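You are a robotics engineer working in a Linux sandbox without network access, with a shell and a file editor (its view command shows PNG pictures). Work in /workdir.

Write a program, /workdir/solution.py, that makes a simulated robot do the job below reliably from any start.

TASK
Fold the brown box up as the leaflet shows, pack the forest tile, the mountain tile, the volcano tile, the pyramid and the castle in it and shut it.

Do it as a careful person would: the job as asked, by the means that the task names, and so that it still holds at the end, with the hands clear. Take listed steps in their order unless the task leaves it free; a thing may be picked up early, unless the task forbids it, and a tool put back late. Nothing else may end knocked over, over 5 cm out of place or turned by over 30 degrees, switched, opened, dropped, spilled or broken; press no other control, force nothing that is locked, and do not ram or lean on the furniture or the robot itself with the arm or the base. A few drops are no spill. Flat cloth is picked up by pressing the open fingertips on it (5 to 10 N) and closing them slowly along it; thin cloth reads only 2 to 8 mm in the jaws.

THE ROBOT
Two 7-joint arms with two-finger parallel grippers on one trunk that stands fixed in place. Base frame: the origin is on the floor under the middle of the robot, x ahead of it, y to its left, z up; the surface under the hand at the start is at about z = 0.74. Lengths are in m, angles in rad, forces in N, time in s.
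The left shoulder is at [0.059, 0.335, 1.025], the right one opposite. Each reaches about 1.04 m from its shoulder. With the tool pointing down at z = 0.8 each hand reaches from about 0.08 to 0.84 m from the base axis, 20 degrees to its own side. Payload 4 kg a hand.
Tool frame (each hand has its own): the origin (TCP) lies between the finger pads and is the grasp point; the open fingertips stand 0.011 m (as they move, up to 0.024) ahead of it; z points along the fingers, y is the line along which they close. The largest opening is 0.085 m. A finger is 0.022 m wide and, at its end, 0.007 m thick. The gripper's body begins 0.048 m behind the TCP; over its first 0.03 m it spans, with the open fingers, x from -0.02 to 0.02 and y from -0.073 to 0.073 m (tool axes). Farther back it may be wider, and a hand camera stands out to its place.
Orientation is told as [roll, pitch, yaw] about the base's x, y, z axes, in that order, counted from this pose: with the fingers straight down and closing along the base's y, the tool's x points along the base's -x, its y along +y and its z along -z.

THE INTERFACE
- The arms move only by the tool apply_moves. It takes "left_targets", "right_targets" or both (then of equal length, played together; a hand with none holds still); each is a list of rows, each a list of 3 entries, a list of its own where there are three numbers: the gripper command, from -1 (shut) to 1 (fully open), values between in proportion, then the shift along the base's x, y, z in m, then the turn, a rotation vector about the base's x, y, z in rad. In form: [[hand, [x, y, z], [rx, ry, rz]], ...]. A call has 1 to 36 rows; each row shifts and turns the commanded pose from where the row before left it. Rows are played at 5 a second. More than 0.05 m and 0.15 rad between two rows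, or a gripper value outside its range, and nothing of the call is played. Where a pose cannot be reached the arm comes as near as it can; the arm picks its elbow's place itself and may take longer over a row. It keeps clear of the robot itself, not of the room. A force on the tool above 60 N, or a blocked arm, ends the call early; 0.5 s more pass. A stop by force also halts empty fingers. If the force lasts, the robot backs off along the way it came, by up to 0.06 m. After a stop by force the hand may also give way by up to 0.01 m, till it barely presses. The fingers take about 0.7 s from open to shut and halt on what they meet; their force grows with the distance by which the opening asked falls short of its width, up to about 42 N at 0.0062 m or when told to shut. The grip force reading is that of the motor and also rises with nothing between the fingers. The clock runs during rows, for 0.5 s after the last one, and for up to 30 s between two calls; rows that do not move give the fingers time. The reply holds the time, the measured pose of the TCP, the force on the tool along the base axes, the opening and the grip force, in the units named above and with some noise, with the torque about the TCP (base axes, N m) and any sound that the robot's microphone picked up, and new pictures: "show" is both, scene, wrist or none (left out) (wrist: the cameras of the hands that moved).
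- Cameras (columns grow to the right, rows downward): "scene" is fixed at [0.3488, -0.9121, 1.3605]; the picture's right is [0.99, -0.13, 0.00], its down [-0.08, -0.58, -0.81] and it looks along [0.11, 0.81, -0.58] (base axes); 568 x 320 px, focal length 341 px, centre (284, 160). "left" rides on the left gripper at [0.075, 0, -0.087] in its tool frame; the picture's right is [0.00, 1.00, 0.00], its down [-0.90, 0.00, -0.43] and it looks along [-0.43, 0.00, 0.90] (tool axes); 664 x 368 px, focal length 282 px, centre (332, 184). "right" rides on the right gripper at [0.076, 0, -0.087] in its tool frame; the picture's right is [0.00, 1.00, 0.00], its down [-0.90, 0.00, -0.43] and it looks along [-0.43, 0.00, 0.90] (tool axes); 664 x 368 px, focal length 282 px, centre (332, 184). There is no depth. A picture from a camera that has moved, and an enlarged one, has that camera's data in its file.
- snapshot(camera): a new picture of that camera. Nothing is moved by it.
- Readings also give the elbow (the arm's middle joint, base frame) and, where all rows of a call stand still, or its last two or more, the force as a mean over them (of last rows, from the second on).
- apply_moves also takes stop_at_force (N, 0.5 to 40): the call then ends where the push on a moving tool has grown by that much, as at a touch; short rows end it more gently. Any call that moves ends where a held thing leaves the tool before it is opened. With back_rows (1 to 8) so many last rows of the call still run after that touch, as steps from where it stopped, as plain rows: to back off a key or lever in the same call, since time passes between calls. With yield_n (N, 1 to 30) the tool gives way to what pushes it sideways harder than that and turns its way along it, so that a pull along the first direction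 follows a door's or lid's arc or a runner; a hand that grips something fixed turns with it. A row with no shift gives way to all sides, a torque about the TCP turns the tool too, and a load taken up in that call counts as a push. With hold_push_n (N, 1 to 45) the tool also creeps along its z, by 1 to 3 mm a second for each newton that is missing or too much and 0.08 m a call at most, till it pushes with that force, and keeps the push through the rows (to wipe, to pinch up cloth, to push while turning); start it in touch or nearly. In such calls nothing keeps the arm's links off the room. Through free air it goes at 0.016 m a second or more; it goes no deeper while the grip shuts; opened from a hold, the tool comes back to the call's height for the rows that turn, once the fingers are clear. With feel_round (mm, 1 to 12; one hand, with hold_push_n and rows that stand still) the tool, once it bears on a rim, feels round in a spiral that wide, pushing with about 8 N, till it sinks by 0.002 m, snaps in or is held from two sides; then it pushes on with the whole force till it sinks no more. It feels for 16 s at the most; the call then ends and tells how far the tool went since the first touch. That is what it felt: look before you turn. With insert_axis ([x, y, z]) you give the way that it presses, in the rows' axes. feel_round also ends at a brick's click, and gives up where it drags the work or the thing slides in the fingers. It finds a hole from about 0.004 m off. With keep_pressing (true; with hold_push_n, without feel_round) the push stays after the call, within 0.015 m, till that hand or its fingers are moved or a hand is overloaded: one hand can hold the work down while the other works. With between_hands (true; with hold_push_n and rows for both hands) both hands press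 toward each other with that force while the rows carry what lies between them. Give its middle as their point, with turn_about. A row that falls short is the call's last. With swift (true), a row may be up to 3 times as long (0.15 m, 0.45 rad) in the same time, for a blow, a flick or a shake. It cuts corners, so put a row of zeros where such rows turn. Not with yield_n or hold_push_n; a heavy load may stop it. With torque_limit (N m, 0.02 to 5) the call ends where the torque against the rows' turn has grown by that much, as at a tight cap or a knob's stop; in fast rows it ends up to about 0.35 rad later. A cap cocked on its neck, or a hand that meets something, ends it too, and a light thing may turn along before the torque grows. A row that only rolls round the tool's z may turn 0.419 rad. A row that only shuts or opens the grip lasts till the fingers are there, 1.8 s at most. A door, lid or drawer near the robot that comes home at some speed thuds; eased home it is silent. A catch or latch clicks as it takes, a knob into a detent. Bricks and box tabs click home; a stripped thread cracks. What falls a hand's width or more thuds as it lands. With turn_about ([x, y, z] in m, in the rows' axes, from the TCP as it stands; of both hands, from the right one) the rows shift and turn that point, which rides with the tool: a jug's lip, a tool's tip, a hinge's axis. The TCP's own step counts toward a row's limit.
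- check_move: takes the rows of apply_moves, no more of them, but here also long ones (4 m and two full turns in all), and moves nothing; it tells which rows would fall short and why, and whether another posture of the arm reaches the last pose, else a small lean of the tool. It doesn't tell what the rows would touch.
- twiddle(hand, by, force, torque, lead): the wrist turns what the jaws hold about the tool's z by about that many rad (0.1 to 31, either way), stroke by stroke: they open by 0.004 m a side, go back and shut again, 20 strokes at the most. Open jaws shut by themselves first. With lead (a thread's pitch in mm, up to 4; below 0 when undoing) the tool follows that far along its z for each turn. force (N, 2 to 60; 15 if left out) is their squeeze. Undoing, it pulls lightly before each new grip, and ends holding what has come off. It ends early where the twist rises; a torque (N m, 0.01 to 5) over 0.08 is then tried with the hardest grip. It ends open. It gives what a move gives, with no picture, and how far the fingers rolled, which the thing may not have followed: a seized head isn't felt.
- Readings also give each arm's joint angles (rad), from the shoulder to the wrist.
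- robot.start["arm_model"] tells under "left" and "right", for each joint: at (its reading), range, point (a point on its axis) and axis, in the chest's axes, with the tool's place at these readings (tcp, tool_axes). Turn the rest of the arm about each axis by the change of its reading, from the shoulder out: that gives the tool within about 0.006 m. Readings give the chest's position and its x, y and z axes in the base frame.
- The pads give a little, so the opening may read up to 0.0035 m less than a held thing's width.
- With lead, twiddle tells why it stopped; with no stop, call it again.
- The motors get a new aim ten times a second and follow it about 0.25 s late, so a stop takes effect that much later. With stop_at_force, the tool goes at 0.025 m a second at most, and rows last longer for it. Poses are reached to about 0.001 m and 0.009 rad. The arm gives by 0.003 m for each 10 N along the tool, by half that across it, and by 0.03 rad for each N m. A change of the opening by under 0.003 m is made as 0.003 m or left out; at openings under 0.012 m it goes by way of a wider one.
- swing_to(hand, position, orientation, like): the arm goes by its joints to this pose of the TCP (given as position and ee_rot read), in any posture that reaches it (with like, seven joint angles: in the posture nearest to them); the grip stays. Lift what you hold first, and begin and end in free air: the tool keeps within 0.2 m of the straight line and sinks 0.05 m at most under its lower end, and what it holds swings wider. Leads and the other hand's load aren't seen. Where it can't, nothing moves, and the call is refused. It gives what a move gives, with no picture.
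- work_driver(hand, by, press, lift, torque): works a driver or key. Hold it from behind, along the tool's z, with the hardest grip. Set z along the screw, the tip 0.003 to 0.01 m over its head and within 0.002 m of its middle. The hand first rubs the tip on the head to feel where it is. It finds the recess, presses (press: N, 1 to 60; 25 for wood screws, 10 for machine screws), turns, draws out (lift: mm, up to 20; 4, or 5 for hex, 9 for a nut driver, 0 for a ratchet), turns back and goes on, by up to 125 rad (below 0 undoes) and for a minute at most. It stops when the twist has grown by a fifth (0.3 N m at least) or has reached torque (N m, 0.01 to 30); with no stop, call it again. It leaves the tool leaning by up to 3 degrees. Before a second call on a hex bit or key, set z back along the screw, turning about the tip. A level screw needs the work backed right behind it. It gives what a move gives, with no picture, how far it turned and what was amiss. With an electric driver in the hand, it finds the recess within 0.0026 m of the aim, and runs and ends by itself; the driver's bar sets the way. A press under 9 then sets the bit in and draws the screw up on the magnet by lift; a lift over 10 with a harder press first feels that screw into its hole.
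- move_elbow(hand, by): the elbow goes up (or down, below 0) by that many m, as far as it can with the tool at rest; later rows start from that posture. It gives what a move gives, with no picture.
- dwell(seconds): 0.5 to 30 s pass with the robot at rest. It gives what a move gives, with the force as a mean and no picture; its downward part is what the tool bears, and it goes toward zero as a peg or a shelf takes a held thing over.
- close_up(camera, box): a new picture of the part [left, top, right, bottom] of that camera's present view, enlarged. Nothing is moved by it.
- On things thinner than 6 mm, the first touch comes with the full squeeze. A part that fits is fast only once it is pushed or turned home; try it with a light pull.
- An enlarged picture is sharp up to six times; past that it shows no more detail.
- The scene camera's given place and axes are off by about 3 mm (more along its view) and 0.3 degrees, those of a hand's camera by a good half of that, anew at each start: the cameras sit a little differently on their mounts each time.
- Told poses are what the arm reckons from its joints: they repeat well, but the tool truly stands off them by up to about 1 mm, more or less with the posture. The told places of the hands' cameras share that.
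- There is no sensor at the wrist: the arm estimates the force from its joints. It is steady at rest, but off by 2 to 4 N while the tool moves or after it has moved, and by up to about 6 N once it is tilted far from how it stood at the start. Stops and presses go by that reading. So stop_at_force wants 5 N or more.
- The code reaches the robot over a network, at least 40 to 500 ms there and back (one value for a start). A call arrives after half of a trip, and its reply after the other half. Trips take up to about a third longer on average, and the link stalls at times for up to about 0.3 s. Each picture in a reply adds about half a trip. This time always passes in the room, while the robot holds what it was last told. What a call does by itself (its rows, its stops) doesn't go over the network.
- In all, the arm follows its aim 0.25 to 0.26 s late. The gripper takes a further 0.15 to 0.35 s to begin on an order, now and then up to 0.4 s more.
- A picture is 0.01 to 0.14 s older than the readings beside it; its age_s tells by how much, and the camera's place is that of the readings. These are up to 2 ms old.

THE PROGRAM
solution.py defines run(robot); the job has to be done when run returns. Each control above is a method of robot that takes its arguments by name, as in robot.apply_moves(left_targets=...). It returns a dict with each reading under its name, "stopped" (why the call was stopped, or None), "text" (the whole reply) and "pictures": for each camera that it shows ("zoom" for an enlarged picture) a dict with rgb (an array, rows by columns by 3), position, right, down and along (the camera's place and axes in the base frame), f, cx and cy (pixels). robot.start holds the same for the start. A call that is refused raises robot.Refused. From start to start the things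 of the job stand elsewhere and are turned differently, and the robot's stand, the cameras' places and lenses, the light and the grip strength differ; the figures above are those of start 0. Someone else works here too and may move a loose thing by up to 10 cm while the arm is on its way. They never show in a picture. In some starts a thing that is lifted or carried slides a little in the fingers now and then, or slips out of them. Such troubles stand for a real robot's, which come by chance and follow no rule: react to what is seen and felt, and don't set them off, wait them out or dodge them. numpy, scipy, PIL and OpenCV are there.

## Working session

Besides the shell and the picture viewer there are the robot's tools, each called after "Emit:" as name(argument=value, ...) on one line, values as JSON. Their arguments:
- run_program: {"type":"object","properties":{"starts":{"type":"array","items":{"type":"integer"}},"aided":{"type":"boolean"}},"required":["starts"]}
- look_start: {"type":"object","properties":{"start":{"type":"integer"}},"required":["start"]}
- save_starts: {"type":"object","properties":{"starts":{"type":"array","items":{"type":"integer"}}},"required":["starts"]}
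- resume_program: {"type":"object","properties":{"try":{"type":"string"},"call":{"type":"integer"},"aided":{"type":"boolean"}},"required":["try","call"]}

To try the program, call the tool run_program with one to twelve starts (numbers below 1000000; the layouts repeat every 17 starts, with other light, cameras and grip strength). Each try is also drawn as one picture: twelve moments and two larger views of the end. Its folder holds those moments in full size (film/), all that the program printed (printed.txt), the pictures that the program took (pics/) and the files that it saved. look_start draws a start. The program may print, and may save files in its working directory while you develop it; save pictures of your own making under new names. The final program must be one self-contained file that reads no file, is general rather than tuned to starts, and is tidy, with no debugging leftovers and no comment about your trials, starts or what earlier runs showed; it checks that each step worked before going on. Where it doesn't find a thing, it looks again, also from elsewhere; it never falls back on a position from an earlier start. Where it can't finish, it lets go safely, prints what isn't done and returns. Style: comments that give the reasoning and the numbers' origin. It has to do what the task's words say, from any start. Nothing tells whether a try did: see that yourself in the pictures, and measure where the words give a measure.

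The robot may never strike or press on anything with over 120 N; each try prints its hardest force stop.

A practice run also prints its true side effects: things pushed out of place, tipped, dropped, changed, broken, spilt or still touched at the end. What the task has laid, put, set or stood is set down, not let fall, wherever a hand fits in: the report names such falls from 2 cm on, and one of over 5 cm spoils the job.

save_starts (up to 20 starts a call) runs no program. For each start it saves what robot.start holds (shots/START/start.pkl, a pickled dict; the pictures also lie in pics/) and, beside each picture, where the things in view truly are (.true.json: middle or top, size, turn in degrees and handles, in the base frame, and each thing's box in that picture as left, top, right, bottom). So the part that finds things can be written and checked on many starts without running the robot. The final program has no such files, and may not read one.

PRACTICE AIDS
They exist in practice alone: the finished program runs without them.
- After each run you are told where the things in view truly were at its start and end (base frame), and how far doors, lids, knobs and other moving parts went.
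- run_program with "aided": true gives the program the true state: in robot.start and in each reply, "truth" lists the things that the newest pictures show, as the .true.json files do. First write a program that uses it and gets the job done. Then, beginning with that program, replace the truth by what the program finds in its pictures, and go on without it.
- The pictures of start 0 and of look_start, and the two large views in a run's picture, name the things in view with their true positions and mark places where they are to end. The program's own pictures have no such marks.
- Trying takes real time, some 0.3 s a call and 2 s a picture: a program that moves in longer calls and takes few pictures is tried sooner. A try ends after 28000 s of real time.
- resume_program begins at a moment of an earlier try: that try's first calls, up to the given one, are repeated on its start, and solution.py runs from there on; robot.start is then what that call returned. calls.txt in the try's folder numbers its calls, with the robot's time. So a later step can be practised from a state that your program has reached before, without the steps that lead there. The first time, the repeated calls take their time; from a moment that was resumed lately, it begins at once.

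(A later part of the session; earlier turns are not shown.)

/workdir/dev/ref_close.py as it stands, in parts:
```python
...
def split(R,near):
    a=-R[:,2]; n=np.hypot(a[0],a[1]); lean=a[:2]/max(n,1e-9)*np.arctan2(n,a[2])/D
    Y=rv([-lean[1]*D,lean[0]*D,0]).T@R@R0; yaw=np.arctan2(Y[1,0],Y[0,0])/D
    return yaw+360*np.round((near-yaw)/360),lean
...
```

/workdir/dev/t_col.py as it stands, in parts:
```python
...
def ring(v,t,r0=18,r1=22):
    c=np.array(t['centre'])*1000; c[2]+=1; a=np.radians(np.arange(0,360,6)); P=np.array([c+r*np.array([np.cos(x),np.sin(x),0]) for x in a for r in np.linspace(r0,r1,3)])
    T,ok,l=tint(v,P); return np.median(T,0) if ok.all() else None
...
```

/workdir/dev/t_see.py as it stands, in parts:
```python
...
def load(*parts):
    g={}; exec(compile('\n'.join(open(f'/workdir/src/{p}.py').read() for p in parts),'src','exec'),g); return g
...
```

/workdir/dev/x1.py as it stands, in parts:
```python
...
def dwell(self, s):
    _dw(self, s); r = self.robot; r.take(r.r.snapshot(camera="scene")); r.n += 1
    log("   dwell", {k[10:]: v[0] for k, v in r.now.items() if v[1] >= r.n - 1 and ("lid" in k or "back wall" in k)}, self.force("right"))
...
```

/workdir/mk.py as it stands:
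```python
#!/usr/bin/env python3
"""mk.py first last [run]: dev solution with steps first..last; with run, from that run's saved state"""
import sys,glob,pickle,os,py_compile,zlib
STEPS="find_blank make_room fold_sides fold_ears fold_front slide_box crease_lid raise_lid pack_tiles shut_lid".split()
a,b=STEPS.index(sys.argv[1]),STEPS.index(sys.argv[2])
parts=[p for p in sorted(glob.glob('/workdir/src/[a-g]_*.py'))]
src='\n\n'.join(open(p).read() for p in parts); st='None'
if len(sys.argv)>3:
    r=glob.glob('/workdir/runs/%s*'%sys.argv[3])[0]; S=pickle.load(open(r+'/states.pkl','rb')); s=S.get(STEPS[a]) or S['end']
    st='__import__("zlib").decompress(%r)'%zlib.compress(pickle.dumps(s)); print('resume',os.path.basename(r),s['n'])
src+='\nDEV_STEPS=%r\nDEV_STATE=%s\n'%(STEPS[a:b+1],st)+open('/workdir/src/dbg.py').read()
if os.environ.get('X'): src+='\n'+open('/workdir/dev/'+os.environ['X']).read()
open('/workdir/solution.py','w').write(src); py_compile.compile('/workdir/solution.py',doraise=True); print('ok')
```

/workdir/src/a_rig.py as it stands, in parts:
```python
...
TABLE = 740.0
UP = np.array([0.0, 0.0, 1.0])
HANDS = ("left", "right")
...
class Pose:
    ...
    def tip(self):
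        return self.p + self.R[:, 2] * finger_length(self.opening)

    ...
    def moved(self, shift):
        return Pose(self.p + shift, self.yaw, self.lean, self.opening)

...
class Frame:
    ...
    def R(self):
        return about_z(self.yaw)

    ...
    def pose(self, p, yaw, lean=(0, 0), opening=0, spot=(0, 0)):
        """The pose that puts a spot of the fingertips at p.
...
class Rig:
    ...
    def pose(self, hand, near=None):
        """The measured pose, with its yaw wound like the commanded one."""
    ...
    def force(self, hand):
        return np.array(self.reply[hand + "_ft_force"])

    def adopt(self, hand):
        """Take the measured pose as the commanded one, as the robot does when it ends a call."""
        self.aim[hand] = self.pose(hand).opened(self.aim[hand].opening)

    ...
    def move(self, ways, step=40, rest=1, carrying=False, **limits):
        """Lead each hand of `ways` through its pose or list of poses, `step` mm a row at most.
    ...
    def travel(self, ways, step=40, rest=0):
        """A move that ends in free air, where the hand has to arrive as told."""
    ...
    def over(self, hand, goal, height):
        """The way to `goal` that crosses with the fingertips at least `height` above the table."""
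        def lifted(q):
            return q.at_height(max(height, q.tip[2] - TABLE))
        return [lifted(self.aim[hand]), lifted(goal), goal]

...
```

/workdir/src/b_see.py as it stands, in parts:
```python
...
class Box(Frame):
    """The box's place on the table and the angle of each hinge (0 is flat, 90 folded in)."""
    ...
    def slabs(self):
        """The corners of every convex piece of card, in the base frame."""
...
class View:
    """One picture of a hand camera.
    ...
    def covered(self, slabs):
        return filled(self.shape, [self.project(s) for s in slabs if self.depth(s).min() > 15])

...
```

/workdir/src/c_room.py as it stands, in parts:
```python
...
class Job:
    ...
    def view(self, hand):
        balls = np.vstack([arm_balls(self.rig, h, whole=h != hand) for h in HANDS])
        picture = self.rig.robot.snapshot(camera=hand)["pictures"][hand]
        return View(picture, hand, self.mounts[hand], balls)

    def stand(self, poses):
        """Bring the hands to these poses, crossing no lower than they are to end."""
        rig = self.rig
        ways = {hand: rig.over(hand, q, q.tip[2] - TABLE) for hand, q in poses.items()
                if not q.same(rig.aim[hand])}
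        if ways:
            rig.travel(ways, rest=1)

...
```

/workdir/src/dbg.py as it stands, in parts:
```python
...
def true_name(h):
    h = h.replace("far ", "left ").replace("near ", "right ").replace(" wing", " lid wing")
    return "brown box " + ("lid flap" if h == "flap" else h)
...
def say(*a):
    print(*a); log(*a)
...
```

Emit:
run_program(starts=[120,121,125,127,128,129], aided=true)

```text
start 120: the program ran to its end; ended at 768 s after 361 calls; force stops 0; side effects: none; picture: runs/075_start120/film.png
truly, at the start (base frame, m): brown box middle [0.548, -0.193, 0.741], turned 168.0 degrees; forest tile middle [0.511, 0.134, 0.756], turned 159.0 degrees; brown box inside top [0.548, -0.195, 0.743], turned 168.0 degrees; mountain tile middle [0.59, 0.103, 0.756], turned 159.0 degrees; volcano tile middle [0.67, 0.073, 0.756], turned 159.0 degrees; pyramid middle [0.577, 0.194, 0.756], turned 159.0 degrees; castle middle [0.661, 0.162, 0.756], turned 159.0 degrees; brown box right side middle [0.43, -0.168, 0.741], turned to 0.0 degrees (shut 90.0, open 0.0); brown box right front ear middle [0.452, -0.063, 0.741], turned to -0.0 degrees (shut 90.0, open 0.0); brown box right back ear middle [0.408, -0.271, 0.741], turned to 0.0 degrees (shut 90.0, open 0.0); brown box front wall middle [0.57, -0.089, 0.741], turned to -0.0 degrees (shut 90.0, open 0.0); brown box wall top middle [0.576, -0.062, 0.741], turned to -0.0 degrees (shut 90.0, open 0.0); brown box back wall middle [0.526, -0.297, 0.741], turned to -0.0 degrees (shut 90.0, open 0.0); brown box inner wall middle [0.582, -0.035, 0.741], turned to 0.0 degrees (shut 90.0, open 0.0); tile board middle [0.605, 0.141, 0.743], turned -111.0 degrees; brown box right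 lid wing middle [0.396, -0.376, 0.741], turned to 0.0 degrees (shut 90.0, open 0.0)
truly, at the end (base frame, m): brown box middle [0.524, -0.129, 0.741], turned -178.0 degrees; brown box inside top [0.524, -0.131, 0.743], turned -178.0 degrees; brown box wall top middle [0.521, -0.051, 0.791], turned to 80.7 degrees (shut 90.0, open 0.0); brown box lid middle [0.524, -0.134, 0.787], turned to 92.1 degrees (shut 90.0, open 0.0); brown box inner wall middle [0.521, -0.055, 0.768], turned to 98.4 degrees (shut 90.0, open 0.0); brown box front wall middle [0.52, -0.048, 0.766], turned to 89.5 degrees (shut 90.0, open 0.0); brown box back wall middle [0.527, -0.211, 0.766], turned to 90.5 degrees (shut 90.0, open 0.0); brown box lid flap middle [0.521, -0.06, 0.764], turned to 94.8 degrees (shut 90.0, open 0.0); brown box right lid wing middle [0.431, -0.136, 0.768], turned to 87.8 degrees (shut 90.0, open 0.0); brown box right side middle [0.427, -0.133, 0.766], turned to 89.5 degrees (shut 90.0, open 0.0); brown box left lid wing middle [0.617, -0.128, 0.768], turned to 87.8 degrees (shut 90.0, open 0.0); brown box left side middle [0.62, -0.125, 0.766], turned to 89.5 degrees (shut 90.0, open 0.0); brown box left front ear middle [0.588, -0.048, 0.766], turned to 89.6 degrees (shut 90.0, open 0.0); tile board middle [0.605, 0.141, 0.743], turned -111.0 degrees; box leaflet middle [0.912, -0.226, 0.873], turned -87.0 degrees
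truly, parts that move: brown box right side turns from 90 (shut) to 0 (open) degrees: 0 at the start, 0 to 149.7 on the way, 89.5 at the end; brown box right front ear turns from 90 (shut) to 0 (open) degrees: -0 at the start, -40.9 to 147.8 on the way, 89.6 at the end; brown box right back ear turns from 90 (shut) to 0 (open) degrees: 0 at the start, -40.8 to 147.8 on the way, 90 at the end; brown box front wall turns from 90 (shut) to 0 (open) degrees: -0 at the start, -0.2 to 90.7 on the way, 89.5 at the end; brown box wall top turns from 90 (shut) to 0 (open) degrees: -0 at the start, -0.2 to 81.2 on the way, 80.7 at the end; brown box back wall turns from 90 (shut) to 0 (open) degrees: -0 at the start, -0.7 to 90.5 on the way, 90.5 at the end; brown box inner wall turns from 90 (shut) to 0 (open) degrees: 0 at the start, 0 to 130.2 on the way, 98.4 at the end; brown box right lid wing turns from 90 (shut) to 0 (open) degrees: 0 at the start, 0 to 98 on the way, 87.8 at the end
done t=767 fw 90 wt 81 iw 98 bw 90 lid 92 flap 95 fs 90 ffe 90 fbe 90 fW 88 ns 89 nfe 90 nbe 90 nW 88

start 121: the program ran to its end; ended at 822 s after 385 calls; force stops 0; side effects: none; picture: runs/075_start121/film.png
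truly, at the start (base frame, m): brown box middle [0.391, -0.251, 0.741], turned -180.0 degrees; forest tile middle [0.584, 0.117, 0.756], turned -2.0 degrees; brown box inside top [0.391, -0.253, 0.743], turned -180.0 degrees; mountain tile middle [0.5, 0.12, 0.756], turned -2.0 degrees; volcano tile middle [0.415, 0.124, 0.756], turned -2.0 degrees; pyramid middle [0.541, 0.038, 0.756], turned -2.0 degrees; castle middle [0.451, 0.042, 0.756], turned -2.0 degrees; box leaflet middle [0.765, -0.323, 0.873], turned -89.0 degrees; brown box left side middle [0.512, -0.251, 0.741], turned to 0.0 degrees (shut 90.0, open 0.0); brown box left back ear middle [0.512, -0.357, 0.741], turned to 0.0 degrees (shut 90.0, open 0.0); brown box left front ear middle [0.512, -0.144, 0.741], turned to -0.0 degrees (shut 90.0, open 0.0); brown box left lid wing middle [0.503, -0.462, 0.741], turned to 0.0 degrees (shut 90.0, open 0.0); brown box back wall middle [0.391, -0.358, 0.741], turned to -0.0 degrees (shut 90.0, open 0.0); flannel middle [0.626, 0.3, 0.756], its own corners [[0.742, 0.35, 0.741], [0.678, 0.267, 0.741], [0.548, 0.231, 0.741], [0.552, 0.381, 0.741]], 33% lying open; tile board middle [0.498, 0.08, 0.743], turned 88.0 degrees; brown box front wall middle [0.391, -0.145, 0.741], turned to -0.0 degrees (shut 90.0, open 0.0)
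truly, at the end (base frame, m): brown box middle [0.453, -0.201, 0.741], turned -169.0 degrees; brown box inside top [0.453, -0.203, 0.743], turned -169.0 degrees; brown box wall top middle [0.438, -0.124, 0.791], turned to 81.1 degrees (shut 90.0, open 0.0); brown box lid middle [0.454, -0.206, 0.787], turned to 92.1 degrees (shut 90.0, open 0.0); brown box inner wall middle [0.439, -0.128, 0.767], turned to 98.0 degrees (shut 90.0, open 0.0); brown box front wall middle [0.438, -0.121, 0.766], turned to 89.5 degrees (shut 90.0, open 0.0); brown box back wall middle [0.469, -0.281, 0.766], turned to 90.5 degrees (shut 90.0, open 0.0); brown box lid flap middle [0.44, -0.134, 0.764], turned to 96.6 degrees (shut 90.0, open 0.0); brown box right lid wing middle [0.363, -0.221, 0.768], turned to 87.8 degrees (shut 90.0, open 0.0); brown box right side middle [0.358, -0.219, 0.766], turned to 89.5 degrees (shut 90.0, open 0.0); brown box left lid wing middle [0.545, -0.186, 0.768], turned to 87.8 degrees (shut 90.0, open 0.0); brown box left side middle [0.548, -0.183, 0.766], turned to 89.5 degrees (shut 90.0, open 0.0); brown box left front ear middle [0.505, -0.111, 0.766], turned to 89.6 degrees (shut 90.0, open 0.0); box leaflet middle [0.765, -0.323, 0.873], turned -89.0 degrees; tile board middle [0.498, 0.08, 0.743], turned 88.0 degrees
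truly, parts that move: brown box left side turns from 90 (shut) to 0 (open) degrees: 0 at the start, 0 to 146.6 on the way, 89.5 at the end; brown box left back ear turns from 90 (shut) to 0 (open) degrees: 0 at the start, -27.9 to 148 on the way, 90 at the end; brown box left front ear turns from 90 (shut) to 0 (open) degrees: -0 at the start, -27.9 to 148.1 on the way, 89.6 at the end; brown box left lid wing turns from 90 (shut) to 0 (open) degrees: 0 at the start, 0 to 93.2 on the way, 87.8 at the end; brown box back wall turns from 90 (shut) to 0 (open) degrees: -0 at the start, -0.4 to 90.5 on the way, 90.5 at the end; brown box front wall turns from 90 (shut) to 0 (open) degrees: -0 at the start, -0.2 to 90.7 on the way, 89.5 at the end; brown box wall top turns from 90 (shut) to 0 (open) degrees: -0 at the start, -0.1 to 81.6 on the way, 81.1 at the end; brown box inner wall turns from 90 (shut) to 0 (open) degrees: 0 at the start, 0 to 128.3 on the way, 98 at the end
done t=822 fw 90 wt 81 iw 98 bw 90 lid 92 flap 97 fs 90 ffe 90 fbe 90 fW 88 ns 89 nfe 90 nbe 90 nW 88

start 125: the program ran to its end; ended at 835 s after 392 calls; force stops 0; side effects: none; picture: runs/075_start125/film.png
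truly, at the start (base frame, m): brown box middle [0.465, -0.225, 0.741], turned -177.0 degrees; forest tile middle [0.509, 0.049, 0.756], turned 174.0 degrees; brown box inside top [0.465, -0.227, 0.743], turned -177.0 degrees; mountain tile middle [0.594, 0.04, 0.756], turned 174.0 degrees; volcano tile middle [0.679, 0.031, 0.756], turned 174.0 degrees; pyramid middle [0.558, 0.124, 0.756], turned 174.0 degrees; castle middle [0.647, 0.115, 0.756], turned 174.0 degrees; brown box left side middle [0.586, -0.219, 0.741], turned to 0.0 degrees (shut 90.0, open 0.0); brown box back wall middle [0.471, -0.332, 0.741], turned to -0.0 degrees (shut 90.0, open 0.0); brown box front wall middle [0.46, -0.119, 0.741], turned to -0.0 degrees (shut 90.0, open 0.0); brown box left back ear middle [0.591, -0.325, 0.741], turned to 0.0 degrees (shut 90.0, open 0.0); brown box wall top middle [0.458, -0.091, 0.741], turned to -0.0 degrees (shut 90.0, open 0.0); brown box left front ear middle [0.58, -0.112, 0.741], turned to -0.0 degrees (shut 90.0, open 0.0); brown box right side middle [0.344, -0.232, 0.741], turned to 0.0 degrees (shut 90.0, open 0.0); brown box inner wall middle [0.457, -0.064, 0.741], turned to 0.0 degrees (shut 90.0, open 0.0); brown box right back ear middle [0.35, -0.337, 0.741], turned to 0.0 degrees (shut 90.0, open 0.0)
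truly, at the end (base frame, m): brown box middle [0.501, -0.153, 0.741], turned -176.0 degrees; brown box inside top [0.501, -0.155, 0.743], turned -176.0 degrees; brown box wall top middle [0.495, -0.075, 0.791], turned to 80.6 degrees (shut 90.0, open 0.0); brown box lid middle [0.502, -0.157, 0.787], turned to 92.1 degrees (shut 90.0, open 0.0); brown box inner wall middle [0.496, -0.078, 0.768], turned to 98.4 degrees (shut 90.0, open 0.0); brown box front wall middle [0.495, -0.071, 0.766], turned to 89.5 degrees (shut 90.0, open 0.0); brown box lid flap middle [0.496, -0.084, 0.764], turned to 95.7 degrees (shut 90.0, open 0.0); brown box back wall middle [0.507, -0.234, 0.766], turned to 90.5 degrees (shut 90.0, open 0.0); brown box right lid wing middle [0.409, -0.162, 0.768], turned to 87.8 degrees (shut 90.0, open 0.0); brown box right side middle [0.405, -0.16, 0.766], turned to 89.5 degrees (shut 90.0, open 0.0); brown box left lid wing middle [0.594, -0.148, 0.768], turned to 87.8 degrees (shut 90.0, open 0.0); brown box left side middle [0.598, -0.146, 0.766], turned to 89.5 degrees (shut 90.0, open 0.0); brown box left front ear middle [0.563, -0.07, 0.766], turned to 89.6 degrees (shut 90.0, open 0.0); brown box right back ear middle [0.438, -0.236, 0.766], turned to 90.0 degrees (shut 90.0, open 0.0); box leaflet middle [0.822, -0.316, 0.873], turned -94.0 degrees; tile board middle [0.596, 0.078, 0.743], turned -96.0 degrees
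truly, parts that move: brown box left side turns from 90 (shut) to 0 (open) degrees: 0 at the start, 0 to 146.6 on the way, 89.5 at the end; brown box back wall turns from 90 (shut) to 0 (open) degrees: -0 at the start, -0.8 to 90.5 on the way, 90.5 at the end; brown box front wall turns from 90 (shut) to 0 (open) degrees: -0 at the start, -0.2 to 90.7 on the way, 89.5 at the end; brown box left back ear turns from 90 (shut) to 0 (open) degrees: 0 at the start, -27.9 to 148.9 on the way, 90 at the end; brown box wall top turns from 90 (shut) to 0 (open) degrees: -0 at the start, -0.1 to 81.2 on the way, 80.6 at the end; brown box left front ear turns from 90 (shut) to 0 (open) degrees: -0 at the start, -27.9 to 148.4 on the way, 89.6 at the end; brown box right side turns from 90 (shut) to 0 (open) degrees: 0 at the start, 0 to 147.6 on the way, 89.5 at the end; brown box inner wall turns from 90 (shut) to 0 (open) degrees: 0 at the start, 0 to 132.4 on the way, 98.4 at the end
done t=835 fw 90 wt 81 iw 98 bw 90 lid 92 flap 96 fs 90 ffe 90 fbe 90 fW 88 ns 89 nfe 90 nbe 90 nW 88

start 127: the program ran to its end; ended at 808 s after 377 calls; force stops 0; side effects: none; picture: runs/075_start127/film.png
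truly, at the start (base frame, m): brown box middle [0.462, -0.128, 0.741], turned 174.0 degrees; forest tile middle [0.596, 0.245, 0.756], turned 3.0 degrees; brown box inside top [0.462, -0.13, 0.743], turned 174.0 degrees; mountain tile middle [0.511, 0.241, 0.756], turned 3.0 degrees; volcano tile middle [0.427, 0.236, 0.756], turned 3.0 degrees; pyramid middle [0.561, 0.163, 0.756], turned 3.0 degrees; castle middle [0.471, 0.158, 0.756], turned 3.0 degrees; tile board middle [0.514, 0.201, 0.743], turned 93.0 degrees; brown box right side middle [0.342, -0.116, 0.741], turned to 0.0 degrees (shut 90.0, open 0.0); brown box front wall middle [0.473, -0.023, 0.741], turned to -0.0 degrees (shut 90.0, open 0.0); brown box back wall middle [0.451, -0.234, 0.741], turned to -0.0 degrees (shut 90.0, open 0.0); brown box wall top middle [0.476, 0.005, 0.741], turned to -0.0 degrees (shut 90.0, open 0.0); brown box left side middle [0.583, -0.141, 0.741], turned to 0.0 degrees (shut 90.0, open 0.0); brown box right front ear middle [0.353, -0.009, 0.741], turned to -0.0 degrees (shut 90.0, open 0.0); brown box right back ear middle [0.331, -0.221, 0.741], turned to 0.0 degrees (shut 90.0, open 0.0); brown box inner wall middle [0.479, 0.032, 0.741], turned to -0.0 degrees (shut 90.0, open 0.0)
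truly, at the end (base frame, m): brown box middle [0.499, -0.078, 0.741], turned -175.0 degrees; brown box inside top [0.499, -0.079, 0.743], turned -175.0 degrees; brown box wall top middle [0.493, 0.001, 0.791], turned to 80.4 degrees (shut 90.0, open 0.0); brown box lid middle [0.5, -0.082, 0.787], turned to 92.2 degrees (shut 90.0, open 0.0); brown box inner wall middle [0.493, -0.003, 0.768], turned to 98.6 degrees (shut 90.0, open 0.0); brown box front wall middle [0.493, 0.004, 0.766], turned to 89.5 degrees (shut 90.0, open 0.0); brown box back wall middle [0.506, -0.159, 0.766], turned to 90.5 degrees (shut 90.0, open 0.0); brown box lid flap middle [0.494, -0.01, 0.764], turned to 98.0 degrees (shut 90.0, open 0.0); brown box right lid wing middle [0.407, -0.087, 0.768], turned to 87.8 degrees (shut 90.0, open 0.0); brown box right side middle [0.403, -0.085, 0.766], turned to 89.5 degrees (shut 90.0, open 0.0); brown box left lid wing middle [0.592, -0.073, 0.768], turned to 87.8 degrees (shut 90.0, open 0.0); brown box left side middle [0.596, -0.07, 0.766], turned to 89.5 degrees (shut 90.0, open 0.0); brown box left front ear middle [0.56, 0.006, 0.766], turned to 89.6 degrees (shut 90.0, open 0.0); brown box right back ear middle [0.436, -0.161, 0.766], turned to 90.0 degrees (shut 90.0, open 0.0); tile board middle [0.504, 0.203, 0.743], turned 94.0 degrees; box leaflet middle [0.868, -0.005, 0.873], turned -104.0 degrees
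truly, parts that move: brown box right side turns from 90 (shut) to 0 (open) degrees: 0 at the start, 0 to 146.7 on the way, 89.5 at the end; brown box front wall turns from 90 (shut) to 0 (open) degrees: -0 at the start, -0.2 to 90.6 on the way, 89.5 at the end; brown box back wall turns from 90 (shut) to 0 (open) degrees: -0 at the start, -0.9 to 90.6 on the way, 90.5 at the end; brown box wall top turns from 90 (shut) to 0 (open) degrees: -0 at the start, -0.2 to 80.9 on the way, 80.4 at the end; brown box left side turns from 90 (shut) to 0 (open) degrees: 0 at the start, 0 to 146.5 on the way, 89.5 at the end; brown box right front ear turns from 90 (shut) to 0 (open) degrees: -0 at the start, -27.9 to 147.6 on the way, 89.6 at the end; brown box right back ear turns from 90 (shut) to 0 (open) degrees: 0 at the start, -27.9 to 148.4 on the way, 90 at the end; brown box inner wall turns from 90 (shut) to 0 (open) degrees: -0 at the start, -0 to 131.2 on the way, 98.6 at the end
done t=808 fw 90 wt 80 iw 99 bw 90 lid 92 flap 98 fs 90 ffe 90 fbe 90 fW 88 ns 90 nfe 90 nbe 90 nW 88

start 128: the program ran to its end; ended at 839 s after 380 calls; force stops 0; side effects: none; picture: runs/075_start128/film.png
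truly, at the start (base frame, m): brown box middle [0.584, -0.223, 0.741], turned -161.0 degrees; forest tile middle [0.416, 0.054, 0.756], turned -171.0 degrees; brown box inside top [0.585, -0.224, 0.743], turned -161.0 degrees; mountain tile middle [0.5, 0.066, 0.756], turned -171.0 degrees; volcano tile middle [0.585, 0.079, 0.756], turned -171.0 degrees; pyramid middle [0.444, 0.139, 0.756], turned -171.0 degrees; castle middle [0.533, 0.152, 0.756], turned -171.0 degrees; brown box right side middle [0.47, -0.261, 0.741], turned to 0.0 degrees (shut 90.0, open 0.0); brown box right front ear middle [0.435, -0.16, 0.741], turned to -0.0 degrees (shut 90.0, open 0.0); brown box right back ear middle [0.504, -0.362, 0.741], turned to 0.0 degrees (shut 90.0, open 0.0); brown box front wall middle [0.55, -0.122, 0.741], turned to -0.0 degrees (shut 90.0, open 0.0); brown box back wall middle [0.618, -0.323, 0.741], turned to -0.0 degrees (shut 90.0, open 0.0); brown box wall top middle [0.541, -0.096, 0.741], turned to -0.0 degrees (shut 90.0, open 0.0); brown box inner wall middle [0.533, -0.07, 0.741], turned to 0.0 degrees (shut 90.0, open 0.0); tile board middle [0.495, 0.106, 0.743], turned -81.0 degrees; brown box right lid wing middle [0.547, -0.458, 0.741], turned to 0.0 degrees (shut 90.0, open 0.0)
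truly, at the end (base frame, m): brown box middle [0.519, -0.134, 0.741], turned -176.0 degrees; brown box inside top [0.52, -0.136, 0.743], turned -176.0 degrees; brown box wall top middle [0.514, -0.056, 0.791], turned to 80.8 degrees (shut 90.0, open 0.0); brown box lid middle [0.52, -0.139, 0.787], turned to 92.1 degrees (shut 90.0, open 0.0); brown box inner wall middle [0.514, -0.06, 0.767], turned to 98.2 degrees (shut 90.0, open 0.0); brown box front wall middle [0.513, -0.053, 0.766], turned to 89.5 degrees (shut 90.0, open 0.0); brown box lid flap middle [0.514, -0.066, 0.764], turned to 96.1 degrees (shut 90.0, open 0.0); brown box back wall middle [0.526, -0.215, 0.766], turned to 90.5 degrees (shut 90.0, open 0.0); brown box right lid wing middle [0.427, -0.144, 0.768], turned to 87.8 degrees (shut 90.0, open 0.0); brown box right side middle [0.423, -0.142, 0.766], turned to 89.5 degrees (shut 90.0, open 0.0); brown box left lid wing middle [0.612, -0.13, 0.768], turned to 87.8 degrees (shut 90.0, open 0.0); brown box left side middle [0.616, -0.127, 0.766], turned to 89.5 degrees (shut 90.0, open 0.0); brown box left front ear middle [0.581, -0.051, 0.766], turned to 89.6 degrees (shut 90.0, open 0.0); brown box right back ear middle [0.456, -0.217, 0.766], turned to 90.0 degrees (shut 90.0, open 0.0); tile board middle [0.495, 0.104, 0.743], turned -82.0 degrees; box leaflet middle [0.913, -0.108, 0.873], turned -90.0 degrees
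truly, parts that move: brown box right side turns from 90 (shut) to 0 (open) degrees: 0 at the start, 0 to 146.7 on the way, 89.5 at the end; brown box right front ear turns from 90 (shut) to 0 (open) degrees: -0 at the start, -27.9 to 148.6 on the way, 89.6 at the end; brown box right back ear turns from 90 (shut) to 0 (open) degrees: 0 at the start, -27.9 to 147.4 on the way, 90 at the end; brown box front wall turns from 90 (shut) to 0 (open) degrees: -0 at the start, -0.2 to 90.6 on the way, 89.5 at the end; brown box back wall turns from 90 (shut) to 0 (open) degrees: -0 at the start, -0.5 to 90.5 on the way, 90.5 at the end; brown box wall top turns from 90 (shut) to 0 (open) degrees: -0 at the start, -0.2 to 81.3 on the way, 80.8 at the end; brown box inner wall turns from 90 (shut) to 0 (open) degrees: 0 at the start, 0 to 129.2 on the way, 98.2 at the end; brown box right lid wing turns from 90 (shut) to 0 (open) degrees: 0 at the start, 0 to 102.4 on the way, 87.8 at the end
done t=838 fw 90 wt 81 iw 98 bw 90 lid 92 flap 96 fs 90 ffe 90 fbe 90 fW 88 ns 89 nfe 90 nbe 90 nW 88

start 129: the program ran to its end; ended at 895 s after 400 calls; force stops 0; side effects: none; picture: runs/075_start129/film.png
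truly, at the start (base frame, m): brown box middle [0.502, -0.045, 0.741], turned 179.0 degrees; forest tile middle [0.377, 0.359, 0.756], turned 113.0 degrees; brown box inside top [0.502, -0.047, 0.743], turned 179.0 degrees; mountain tile middle [0.41, 0.281, 0.756], turned 113.0 degrees; volcano tile middle [0.443, 0.203, 0.756], turned 113.0 degrees; pyramid middle [0.466, 0.354, 0.756], turned 113.0 degrees; castle middle [0.501, 0.271, 0.756], turned 113.0 degrees; brown box right front ear middle [0.383, 0.064, 0.741], turned to -0.0 degrees (shut 90.0, open 0.0); brown box right side middle [0.381, -0.043, 0.741], turned to 0.0 degrees (shut 90.0, open 0.0); brown box front wall middle [0.504, 0.061, 0.741], turned to -0.0 degrees (shut 90.0, open 0.0); brown box wall top middle [0.504, 0.089, 0.741], turned to -0.0 degrees (shut 90.0, open 0.0); brown box right back ear middle [0.38, -0.149, 0.741], turned to 0.0 degrees (shut 90.0, open 0.0); brown box inner wall middle [0.505, 0.116, 0.741], turned to -0.0 degrees (shut 90.0, open 0.0); brown box back wall middle [0.501, -0.152, 0.741], turned to -0.0 degrees (shut 90.0, open 0.0); brown box left front ear middle [0.625, 0.06, 0.741], turned to -0.0 degrees (shut 90.0, open 0.0); brown box left side middle [0.624, -0.047, 0.741], turned to 0.0 degrees (shut 90.0, open 0.0)
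truly, at the end (base frame, m): brown box middle [0.498, -0.033, 0.741], turned -176.0 degrees; brown box inside top [0.498, -0.035, 0.743], turned -176.0 degrees; brown box wall top middle [0.492, 0.045, 0.791], turned to 83.6 degrees (shut 90.0, open 0.0); brown box lid middle [0.498, -0.038, 0.787], turned to 92.2 degrees (shut 90.0, open 0.0); brown box inner wall middle [0.492, 0.041, 0.767], turned to 95.5 degrees (shut 90.0, open 0.0); brown box front wall middle [0.492, 0.048, 0.766], turned to 89.4 degrees (shut 90.0, open 0.0); brown box back wall middle [0.504, -0.114, 0.766], turned to 90.5 degrees (shut 90.0, open 0.0); brown box lid flap middle [0.493, 0.034, 0.764], turned to 98.6 degrees (shut 90.0, open 0.0); brown box right lid wing middle [0.405, -0.042, 0.768], turned to 87.8 degrees (shut 90.0, open 0.0); brown box right side middle [0.401, -0.04, 0.766], turned to 89.5 degrees (shut 90.0, open 0.0); brown box left lid wing middle [0.59, -0.029, 0.768], turned to 87.8 degrees (shut 90.0, open 0.0); brown box left side middle [0.594, -0.026, 0.766], turned to 89.5 degrees (shut 90.0, open 0.0); brown box left front ear middle [0.559, 0.05, 0.766], turned to 89.6 degrees (shut 90.0, open 0.0); brown box right back ear middle [0.434, -0.116, 0.766], turned to 90.0 degrees (shut 90.0, open 0.0); box leaflet middle [0.842, -0.156, 0.873], turned -88.0 degrees; tile board middle [0.447, 0.297, 0.743], turned -157.0 degrees
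truly, parts that move: brown box right front ear turns from 90 (shut) to 0 (open) degrees: -0 at the start, -29 to 147 on the way, 89.6 at the end; brown box right side turns from 90 (shut) to 0 (open) degrees: 0 at the start, 0 to 147 on the way, 89.5 at the end; brown box front wall turns from 90 (shut) to 0 (open) degrees: -0 at the start, -0.2 to 90.6 on the way, 89.4 at the end; brown box wall top turns from 90 (shut) to 0 (open) degrees: -0 at the start, -0.1 to 84.2 on the way, 83.6 at the end; brown box right back ear turns from 90 (shut) to 0 (open) degrees: 0 at the start, -28.9 to 147.6 on the way, 90 at the end; brown box inner wall turns from 90 (shut) to 0 (open) degrees: -0 at the start, -0 to 128.9 on the way, 95.5 at the end; brown box back wall turns from 90 (shut) to 0 (open) degrees: -0 at the start, -0.9 to 90.5 on the way, 90.5 at the end; brown box left front ear turns from 90 (shut) to 0 (open) degrees: -0 at the start, -27.9 to 147.5 on the way, 89.6 at the end
  MISHAP #194 the box is not to be seen @attempt/crease_lid/hold/look/look
done t=895 fw 89 wt 84 iw 96 bw 90 lid 92 flap 99 fs 90 ffe 90 fbe 90 fW 88 ns 90 nfe 90 nbe 90 nW 88
```

```bash
cd /workdir; for r in runs/075*; do echo "--- $r"; grep -n -B3 -A4 "click" $r/log.txt | cut -c1-110 | grep -v "fit 0" | head -8; done; echo; for r in runs/075*; do echo "--- $r: $(grep -c WRIST $r/log.txt) wrist, $(grep -c GAP $r/log.txt) gap"; grep -E "GAP|MISHAP|leant|left the tool|blocked|swing_to" $r/log.txt | cut -c1-90 | tr '\n' ';' | sed 's/  */ /g; s/the commanded pose is now the measured one//g'; echo; done
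```

```text
--- runs/075_start120
69-     #149 WRIST r [-61.6   5.  -40.4]
70-     #149 r F[-0.2  1.4 25.2] e[ 3.4  2.2 11. ] w0.0
71-     #151 WRIST r [-61.7   4.9 -40.4]
72:   #151 heard: click, click
73-  look #159 [ 540.8 -185.2    0.3] err [ 0.8 -0.2  0.3] fw 91/90 wt 83/81 iw 97/98 fs 89/? ffe 86/90 fbe 86
74-== slide_box #159 t=350
75-  look #162 [ 540.8 -186.     0.3] err [ 0.8 -1.   0.3] fw 90/90 wt 83/81 iw 97/98 fs 90/89 ffe 86/90 fbe 8
76-     #165 l F[ 0.1  1.1 10.7] e[ 1.2 -2.3  7.9] w0.0
--- runs/075_start121
76-   #148 move_elbow right [ -7.8  24.8 -19.8 137.  -77.1  15.  -23.6] 
77-     #151 r F[ 0.3  0.1 23.6] e[ 1.8 -0.4  8.1] w0.0
78-     #152 r F[ 0.9 -1.2 28.1] e[ 2.1 -0.2  9.7] w0.0
79:   #154 heard: click, click
80-  look #162 [ 470.6 -224.6    0.2] err [0.6 0.4 0.2] fw 91/90 wt 83/82 iw 97/98 fs 89/? ffe 86/90 fbe 86/86
81-== slide_box #162 t=366
82-  look #165 [ 470.8 -225.3    0.2] err [ 0.8 -0.3  0.2] fw 90/90 wt 83/82 iw 97/98 fs 89/89 ffe 86/90 fbe 8
83-     #168 l F[-0.6  2.1  9.7] e[ 3.3 -1.2  8.6] w0.0
--- runs/075_start125
96-     #162 l F[ 1.4 -5.5 -0.6] e[-1.  -3.6  1.1] w13.1
97-   #166 move_elbow right [ -5.5  25.6 -16.4 134.6 -70.9  17.2 -28.2] 
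98-     #169 r F[-0.9 -1.2 24.4] e[2.  0.9 7.9] w0.0
99:   #171 heard: click, click
100-  look #180 [ 486.2 -227.     0.5] err [ 1.2 -0.   0.5] fw 91/90 wt 83/81 iw 97/98 fs 90/? ffe 86/90 fbe 8
101-== slide_box #180 t=395
102-  look #183 [ 486.1 -227.9    0.4] err [ 1.1 -0.9  0.4] fw 90/90 wt 83/81 iw 97/98 fs 90/90 ffe 86/90 fbe 
103-     #186 l F[ 0.2  1.8 10.2] e[ 2.9 -0.5  8.7] w0.0
--- runs/075_start127
86-     #153 WRIST r [-57.2 -17.3 -56. ]
87-     #153 l F[-0.4  1.1  0.4] e[-0.6  2.8 -0.2] w9.6
88-     #154 WRIST r [-57.2 -17.5 -56. ]
89:   #154 heard: click, click
90-     #155 WRIST r [-66.9  -5.9 -50.2]
91-  look #162 [ 469.3 -122.1   -0.7] err [-0.7 -0.1  0.3] fw 90/90 wt 83/81 iw 97/98 fs 90/89 ffe 86/90 fbe 8
92-== slide_box #162 t=361
93-  look #165 [ 469.2 -123.2   -0.7] err [-0.8 -1.2  0.3] fw 90/90 wt 83/81 iw 97/98 fs 89/89 ffe 86/90 fbe 8
--- runs/075_start128
80-     #159 WRIST r [-62.7   3.4 -35.5]
81-     #159 l F[ 0.   2.5 -0.1] e[0.6 2.5 0.4] w9.5
82-     #160 WRIST r [-62.8   3.2 -35.5]
83:   #160 heard: click, click
84-  look #168 [ 526.9 -205.8    0.9] err [-0.1  0.2 -0.1] fw 92/90 wt 83/81 iw 97/98 fs 90/? ffe 86/90 fbe 86
85-== slide_box #168 t=381
86-  look #171 [ 527.1 -206.     0.8] err [ 0.1 -0.  -0.2] fw 90/90 wt 83/81 iw 97/98 fs 90/89 ffe 86/90 fbe 8
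87-     #174 l F[ 1.2  0.8 12.2] e[ 3.3 -0.6  8.7] w0.0
--- runs/075_start129
111-     #166 r F[ 1.  -0.7 18.4] e[ 3.5  0.6 11.3] w0.0
112-     #167 r F[ 1.9 -0.2 25. ] e[ 4.9  1.2 14.8] w0.0
113-     #168 r F[ 1.1 -0.6 27.6] e[ 5.3  1.4 16.3] w0.0
114:   #170 heard: click, click
118-  look #179 [496.7 -69.2   0.1] err [-0.3  0.8  0.1] fw 90/89 wt 83/84 iw 97/95 fs 89/89 ffe 85/90 fbe 86/

--- runs/075_start120: 14 wrist, 2 gap
 #84 GAP 8 (row 18/21) end 10; #86 GAP 7 (row 2/10) end 83; #335 stopped in row 3 (right hand): the held thing left the tool; the commanded pose is; #337 stopped in row 4 (right hand): the held thing left the tool; the commanded pose is;
--- runs/075_start121: 17 wrist, 2 gap
 #86 GAP 9 (row 18/21) end 13; #88 GAP 8 (row 2/10) end 84;
--- runs/075_start125: 13 wrist, 3 gap
 #75 GAP 9 (row 19/21) end 14; #77 GAP 9 (row 2/10) end 85; #157 stopped in row 12 (left hand): the held thing left the tool; the commanded pose is; #159 stopped in row 2 (left hand): the held thing left the tool; the commanded pose is ; #230 GAP 11 (row 0/1) end 11; #368 stopped in row 4 (right hand): the held thing left the tool; the commanded pose is;
--- runs/075_start127: 27 wrist, 3 gap
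 #87 GAP 8 (row 18/21) end 9; #89 GAP 8 (row 2/10) end 83; #233 GAP 20 (row 14/15) end 10; #350 stopped in row 4 (right hand): the held thing left the tool; the commanded pose is; #352 stopped in row 4 (right hand): the held thing left the tool; the commanded pose is; #355 swing_to left [ 69.4 10.3 18.6 111.8 -4.1 58.5 130.5] ;
--- runs/075_start128: 16 wrist, 2 gap
 #93 GAP 7 (row 18/21) end 11; #95 GAP 7 (row 2/10) end 81;
--- runs/075_start129: 18 wrist, 7 gap
 #102 GAP 8 (row 18/21) end 10; #104 GAP 7 (row 2/10) end 84; MISHAP #194 the box is not to be seen @attempt/crease_lid/hold/look/look; #242 GAP 11 (row 13/14) end 11; #243 GAP 10 (row 0/1) end 11; #244 GAP 9 (row 0/1) end 10; #246 GAP 11 (row 0/11) end 102; #264 GAP 19 (row 14/15) end 8; #374 stopped in row 4 (right hand): the held thing left the tool; the commanded pose is; #377 swing_to left [ 40. 6.3 -9.3 116.4 1.4 57.1 129.7] ;
```

```bash
cd /workdir; cat dev/x1.py; cat > dev/x4.py <<'E'
def slide_box(job):
    rig, box = job.rig, job.box; s = rig.robot
    def tell(t):
        job.view("right"); say(t, rig.force("left"), "z %.1f" % (rig.pose("left").tip[2] - TABLE), [s.now[true_name(h)][0] for h in ("front wall", "wall top", "inner wall")])
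    job.stand({"right": box.pose([0, -130, 120], -270, (0, -25))})
    spot = box.pose([0, 76, 56], 180, (0, 0))
    rig.travel({"left": rig.over("left", spot, 90)}); tell("before")
    for f in (25, 35, 45):
        rig.move({"left": rig.aim["left"]}, rest=20, hold_push_n=f); tell("push %d" % f)
        rig.adopt("left"); rig.move({"left": spot.moved(10 * UP)}, step=5); rig.adopt("left"); rig.travel({"left": spot}); rig.dwell(3); tell("  after")
    rig.dwell(30); tell("  later")
E
X=x4.py ./mk.py slide_box slide_box 075_start120; ./L 075_start129 185 200 | cut -c1-150
```

```text
_dw = Rig.dwell
def dwell(self, s):
    _dw(self, s); r = self.robot; r.take(r.r.snapshot(camera="scene")); r.n += 1
    log("   dwell", {k[10:]: v[0] for k, v in r.now.items() if v[1] >= r.n - 1 and ("lid" in k or "back wall" in k)}, self.force("right"))
Rig.dwell = dwell
resume 075_start120 159
ok
```

Emit:
resume_program(try="075_start120", call=159, aided=true)

```text
start 120: the program ran to its end; ended at 425 s after 28 calls; force stops 0; side effects: tile box roll is still touched; picture: runs/076_start120/film.png
truly, at the start (base frame, m): brown box middle [0.548, -0.193, 0.741], turned 168.0 degrees; forest tile middle [0.511, 0.134, 0.756], turned 159.0 degrees; brown box inside top [0.548, -0.195, 0.743], turned 168.0 degrees; mountain tile middle [0.59, 0.103, 0.756], turned 159.0 degrees; volcano tile middle [0.67, 0.073, 0.756], turned 159.0 degrees; pyramid middle [0.577, 0.194, 0.756], turned 159.0 degrees; castle middle [0.661, 0.162, 0.756], turned 159.0 degrees; brown box right side middle [0.43, -0.168, 0.741], turned to 0.0 degrees (shut 90.0, open 0.0); brown box right front ear middle [0.452, -0.063, 0.741], turned to -0.0 degrees (shut 90.0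, open 0.0); brown box right back ear middle [0.408, -0.271, 0.741], turned to 0.0 degrees (shut 90.0, open 0.0); brown box front wall middle [0.57, -0.089, 0.741], turned to -0.0 degrees (shut 90.0, open 0.0); brown box wall top middle [0.576, -0.062, 0.741], turned to -0.0 degrees (shut 90.0, open 0.0); brown box back wall middle [0.526, -0.297, 0.741], turned to -0.0 degrees (shut 90.0, open 0.0); brown box inner wall middle [0.582, -0.035, 0.741], turned to 0.0 degrees (shut 90.0, open 0.0); tile board middle [0.605, 0.141, 0.743], turned -111.0 degrees; brown box right lid wing middle [0.396, -0.376, 0.741], turned to 0.0 degrees (shut 90.0, open 0.0)
truly, at the end (base frame, m): brown box middle [0.535, -0.18, 0.742], turned -180.0 degrees; forest tile middle [0.511, 0.134, 0.756], turned 159.0 degrees; brown box inside top [0.535, -0.182, 0.743], turned -180.0 degrees; mountain tile middle [0.59, 0.103, 0.756], turned 159.0 degrees; volcano tile middle [0.67, 0.073, 0.756], turned 159.0 degrees; pyramid middle [0.577, 0.194, 0.756], turned 159.0 degrees; castle middle [0.661, 0.162, 0.756], turned 159.0 degrees; brown box wall top middle [0.535, -0.102, 0.79], turned to 92.5 degrees (shut 90.0, open 0.0); brown box inner wall middle [0.535, -0.106, 0.766], turned to 86.6 degrees (shut 90.0, open 0.0); brown box front wall middle [0.535, -0.099, 0.766], turned to 89.4 degrees (shut 90.0, open 0.0); brown box left front ear middle [0.602, -0.102, 0.766], turned to 89.6 degrees (shut 90.0, open 0.0); brown box right front ear middle [0.467, -0.102, 0.766], turned to 89.6 degrees (shut 90.0, open 0.0); brown box left side middle [0.631, -0.18, 0.766], turned to 89.7 degrees (shut 90.0, open 0.0); brown box right side middle [0.438, -0.18, 0.766], turned to 89.7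 degrees (shut 90.0, open 0.0); brown box back wall middle [0.535, -0.287, 0.742], turned to -0.0 degrees (shut 90.0, open 0.0); brown box left back ear middle [0.604, -0.261, 0.766], turned to 85.5 degrees (shut 90.0, open 0.0)
truly, parts that move: brown box right side turns from 90 (shut) to 0 (open) degrees: 0 at the start, 0 to 149.7 on the way, 89.7 at the end; brown box right front ear turns from 90 (shut) to 0 (open) degrees: -0 at the start, -40.9 to 147.8 on the way, 89.6 at the end; brown box right back ear turns from 90 (shut) to 0 (open) degrees: 0 at the start, -40.8 to 147.8 on the way, 85.5 at the end; brown box front wall turns from 90 (shut) to 0 (open) degrees: -0 at the start, -0.2 to 90.7 on the way, 89.4 at the end; brown box wall top turns from 90 (shut) to 0 (open) degrees: -0 at the start, -0.2 to 93.9 on the way, 92.5 at the end; brown box back wall turns from 90 (shut) to 0 (open) degrees: -0 at the start, -1.8 to 0.3 on the way, -0 at the end; brown box inner wall turns from 90 (shut) to 0 (open) degrees: 0 at the start, 0 to 130.2 on the way, 86.6 at the end; brown box right lid wing turns from 90 (shut) to 0 (open) degrees: 0 at the start, 0 to 0.1 on the way, 0.1 at the end
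before [0.  0.2 0.8] z 56.3 [89.5, 81.2, 97.9]
push 25 [-5.7  3.6 25.3] z 50.9 [90.6, 82.7, 97.6]
  after [-0.9 -0.7  0.3] z 56.4 [89.5, 81.4, 97.7]
push 35 [-11.2   7.5  34.8] z 50.3 [90.6, 90.7, 89.7]
  after [ 0.4  0.  -0.4] z 55.1 [89.4, 89.4, 89.8]
push 45 [-10.4  10.   45.4] z 49.5 [90.6, 93.9, 86.5]
  after [ 0.2 -1.4  0.5] z 50.9 [89.4, 92.6, 86.6]
  later [ 0.6 -1.2  0.5] z 50.9 [89.4, 92.5, 86.6]
done t=425 fw 89 wt 92 iw 87 bw -0 lid -0 fs 90 ffe 90 fbe 86 ns 90 nfe 90 nbe 86
```

```bash
cd /workdir; awk '/== crease_lid/{f=1} f{print; n++} n>24{exit}' runs/075_start129/log.txt | cut -c1-130 | tr '\n' '|' | sed 's/  */ /g; s/|/\n/g' | uniq -c | head -30; cd dev; python3 v.py 075_start129 192,194 1 2
```

```text
      1 == crease_lid #179 t=421
      1  fit 0.52
      2  fit 0.51
      3  fit 0.70
      1  look #184 [496.8 -70. 0.1] err [-0.2 0. 0.1] fw 89/? wt 83/84 iw 97/? fs 89/89 ffe 85/? fbe 86/85 ns 89/89 nfe 86/? nbe 86
      1  #187 l F[-2.8 0.7 28. ] e[ 5.5 -4.5 23.4] w0.0
      1  #188 l F[-2.7 0.7 32.3] e[ 6.2 -5.3 26.7] w0.0
      1  fit 0.55
      2  fit 0.54
      3  fit 0.58
      1  fit 0.60
      2  fit 0.59
      1  look #194 [496.8 -70. 0.1] err [-0.2 0. 0.1] fw 89/? wt 83/? iw 97/95 fs 89/89 ffe 85/? fbe 86/85 ns 89/89 nfe 86/? nbe 86
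      1  MISHAP #194 the box is not to be seen @attempt/crease_lid/hold/look/look
      1  #196 l F[ 1.4 -6.1 15.7] e[ -0.2 0.3 -11.8] w0.0
      1  #197 l F[-0.8 -2.2 -1.4] e[ -5.9 6.1 -25.9] w0.0
      2  fit 0.63
192 right [-0.5 -0.3 -0.2 -0.1  0.  -0.1] [496.4 -70.2   0.2] 0.58 [0.497, -0.07, 0.742]
194 right [-0.5 -0.3 -0.2 -0.1  0.  -0.1] [497.5 -70.1  -0.1] 0.6 [0.497, -0.07, 0.742]
```

View /workdir/pics/m.png

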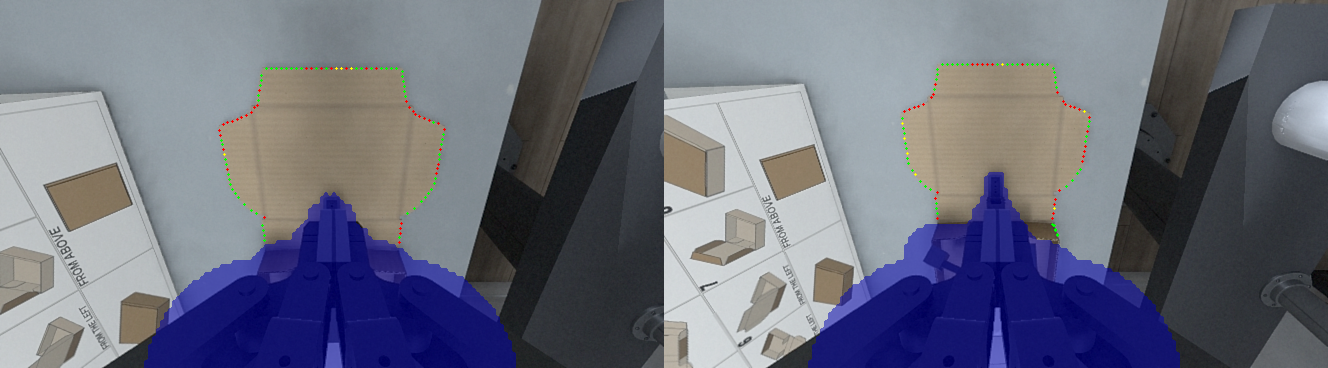

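```bash
cd /workdir/dev; cat v.py | head -30; cat > t_cast.py <<'E'
import sys,glob,pickle,numpy as np,cv2
src=''.join(open('/workdir/src/%s.py'%n).read()+'\n' for n in "a_rig b_see c_room".split()); exec(src)
for r in sorted(glob.glob('/workdir/runs/0[67]*')):
    try: R=pickle.load(open(r+'/views.pkl','rb'))
    except: continue
    if len(R)<30 or R[0]['box'] is not None: continue
    o=r[-12:]
    for h in HANDS:
        T=[];C=[]
        for v in R:
            if v['hand']!=h or not v['box']: continue
            V=View(v['picture'],h,v['mount'],np.array([[0,0,0,1.]])); b=Box(*v['box']); m=V.covered(b.slabs())
            L=V.rgb[...,1]; br=cv2.blur(V.brown,(3,3))
            ins=(cv2.erode(m,np.ones((9,9)))>0)&(L>60); ring=(cv2.dilate(m,np.ones((25,25)))>0)&~(cv2.dilate(m,np.ones((9,9)))>0)&(L>60)
            if ins.sum()>3000 and ring.sum()>1000: T.append(np.median(br[ring])); C.append(np.median(br[ins]))
        o+='  %s T %.2f..%.2f C %.2f..%.2f'%(h[0],*np.percentile(T,[10,70]),*np.percentile(C,[10,90]))
    print(o)
E
python3 t_cast.py
```

```text
"v.py run n1,n2.. [scale cols]: recorded views with the model that was held after them"
from t_see import *
import glob,os
g=load(*[p.split('/')[-1][:-3] for p in sorted(glob.glob('/workdir/src/[a-f]_*.py'))])
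np.set_printoptions(precision=1,suppress=True,linewidth=200)
def rec_view(r): return views_of(g,{**r['reply'],'pictures':{r['hand']:r['picture']}},{r['hand']:r['mount']},[r['hand']])[0]
def recs(run): return pickle.load(open(glob.glob('/workdir/runs/'+run+'*')[0]+'/views.pkl','rb'))
def truebox(r):
    b=r['T']['brown box']; A={}
    for h in g['HINGES']:
        n=h.replace("far ","left ").replace("near ","right ").replace(" wing"," lid wing"); n="brown box "+("lid flap" if h=="flap" else n)
        A[h]=r['T'].get(n,{}).get('now',0)
    return g['Box'](b['centre'][0]*1000,b['centre'][1]*1000,g['wrap'](b['yaw']-180),A)
if __name__=='__main__':
    R=recs(sys.argv[1]); ims=[]
    for n in map(int,sys.argv[2].split(',')):
        i=[k for k,r in enumerate(R) if r['n']<=n][-1]; v=rec_view(R[i]); B=g['Box'](*R[min(i+1,len(R)-1)]['box']) if not os.environ.get('T') else truebox(R[i])
        B,q=g['fit_box']([v],B,{}); print(R[i]['n'],v.hand,v.mount,np.array([B.x,B.y,B.yaw]),round(q,2),R[i]['T'].get('brown box',{}).get('centre'))
        ims.append(draw(g,v,B))
    grid(ims,int(sys.argv[4]) if len(sys.argv)>4 else 2,float(sys.argv[3]) if len(sys.argv)>3 else 1)
/065_start51  l T -0.09..-0.09 C 0.37..0.38  r T -0.05..-0.05 C 0.42..0.42
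/065_start54  l T -0.08..-0.07 C 0.15..0.48  r T -0.11..-0.10 C 0.36..0.44
/065_start62  l T -0.04..-0.04 C 0.43..0.51  r T -0.03..-0.02 C 0.44..0.45
/065_start67  l T 0.10..0.10 C 0.56..0.66  r T 0.05..0.05 C 0.52..0.60
071_start101  l T 0.07..0.08 C 0.55..0.56  r T 0.08..0.08 C 0.55..0.56
071_start102  l T -0.02..-0.02 C 0.27..0.45  r T 0.02..0.02 C 0.49..0.50
071_start109  l T -0.11..-0.11 C 0.30..0.45  r T -0.01..-0.01 C 0.47..0.50
071_start115  l T -0.00..-0.00 C 0.37..0.49  r T -0.12..-0.12 C 0.36..0.38
072_start104  l T -0.02..-0.02 C -0.01..0.46  r T 0.01..0.01 C 0.48..0.48
072_start106  l T 0.09..0.09 C 0.46..0.57  r T 0.12..0.12 C 0.59..0.62
072_start107  l T 0.07..0.07 C 0.40..0.57  r T 0.04..0.04 C 0.51..0.53
072_start119  l T -0.07..-0.07 C 0.07..0.41  r T 0.04..0.04 C 0.51..0.54
075_start120  l T -0.00..-0.00 C 0.23..0.48  r T 0.00..0.01 C 0.49..0.51
075_start121  l T 0.01..0.02 C 0.42..0.50  r T -0.01..-0.01 C 0.46..0.49
075_start125  l T 0.02..0.02 C 0.48..0.56  r T 0.04..0.04 C 0.51..0.54
075_start127  l T -0.01..-0.00 C 0.23..0.48  r T -0.02..-0.02 C 0.45..0.48
075_start128  l T 0.05..0.05 C 0.38..0.53  r T 0.14..0.14 C 0.61..0.64
075_start129  l T -0.09..-0.09 C 0.01..0.40  r T -0.15..-0.15 C 0.32..0.34
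```

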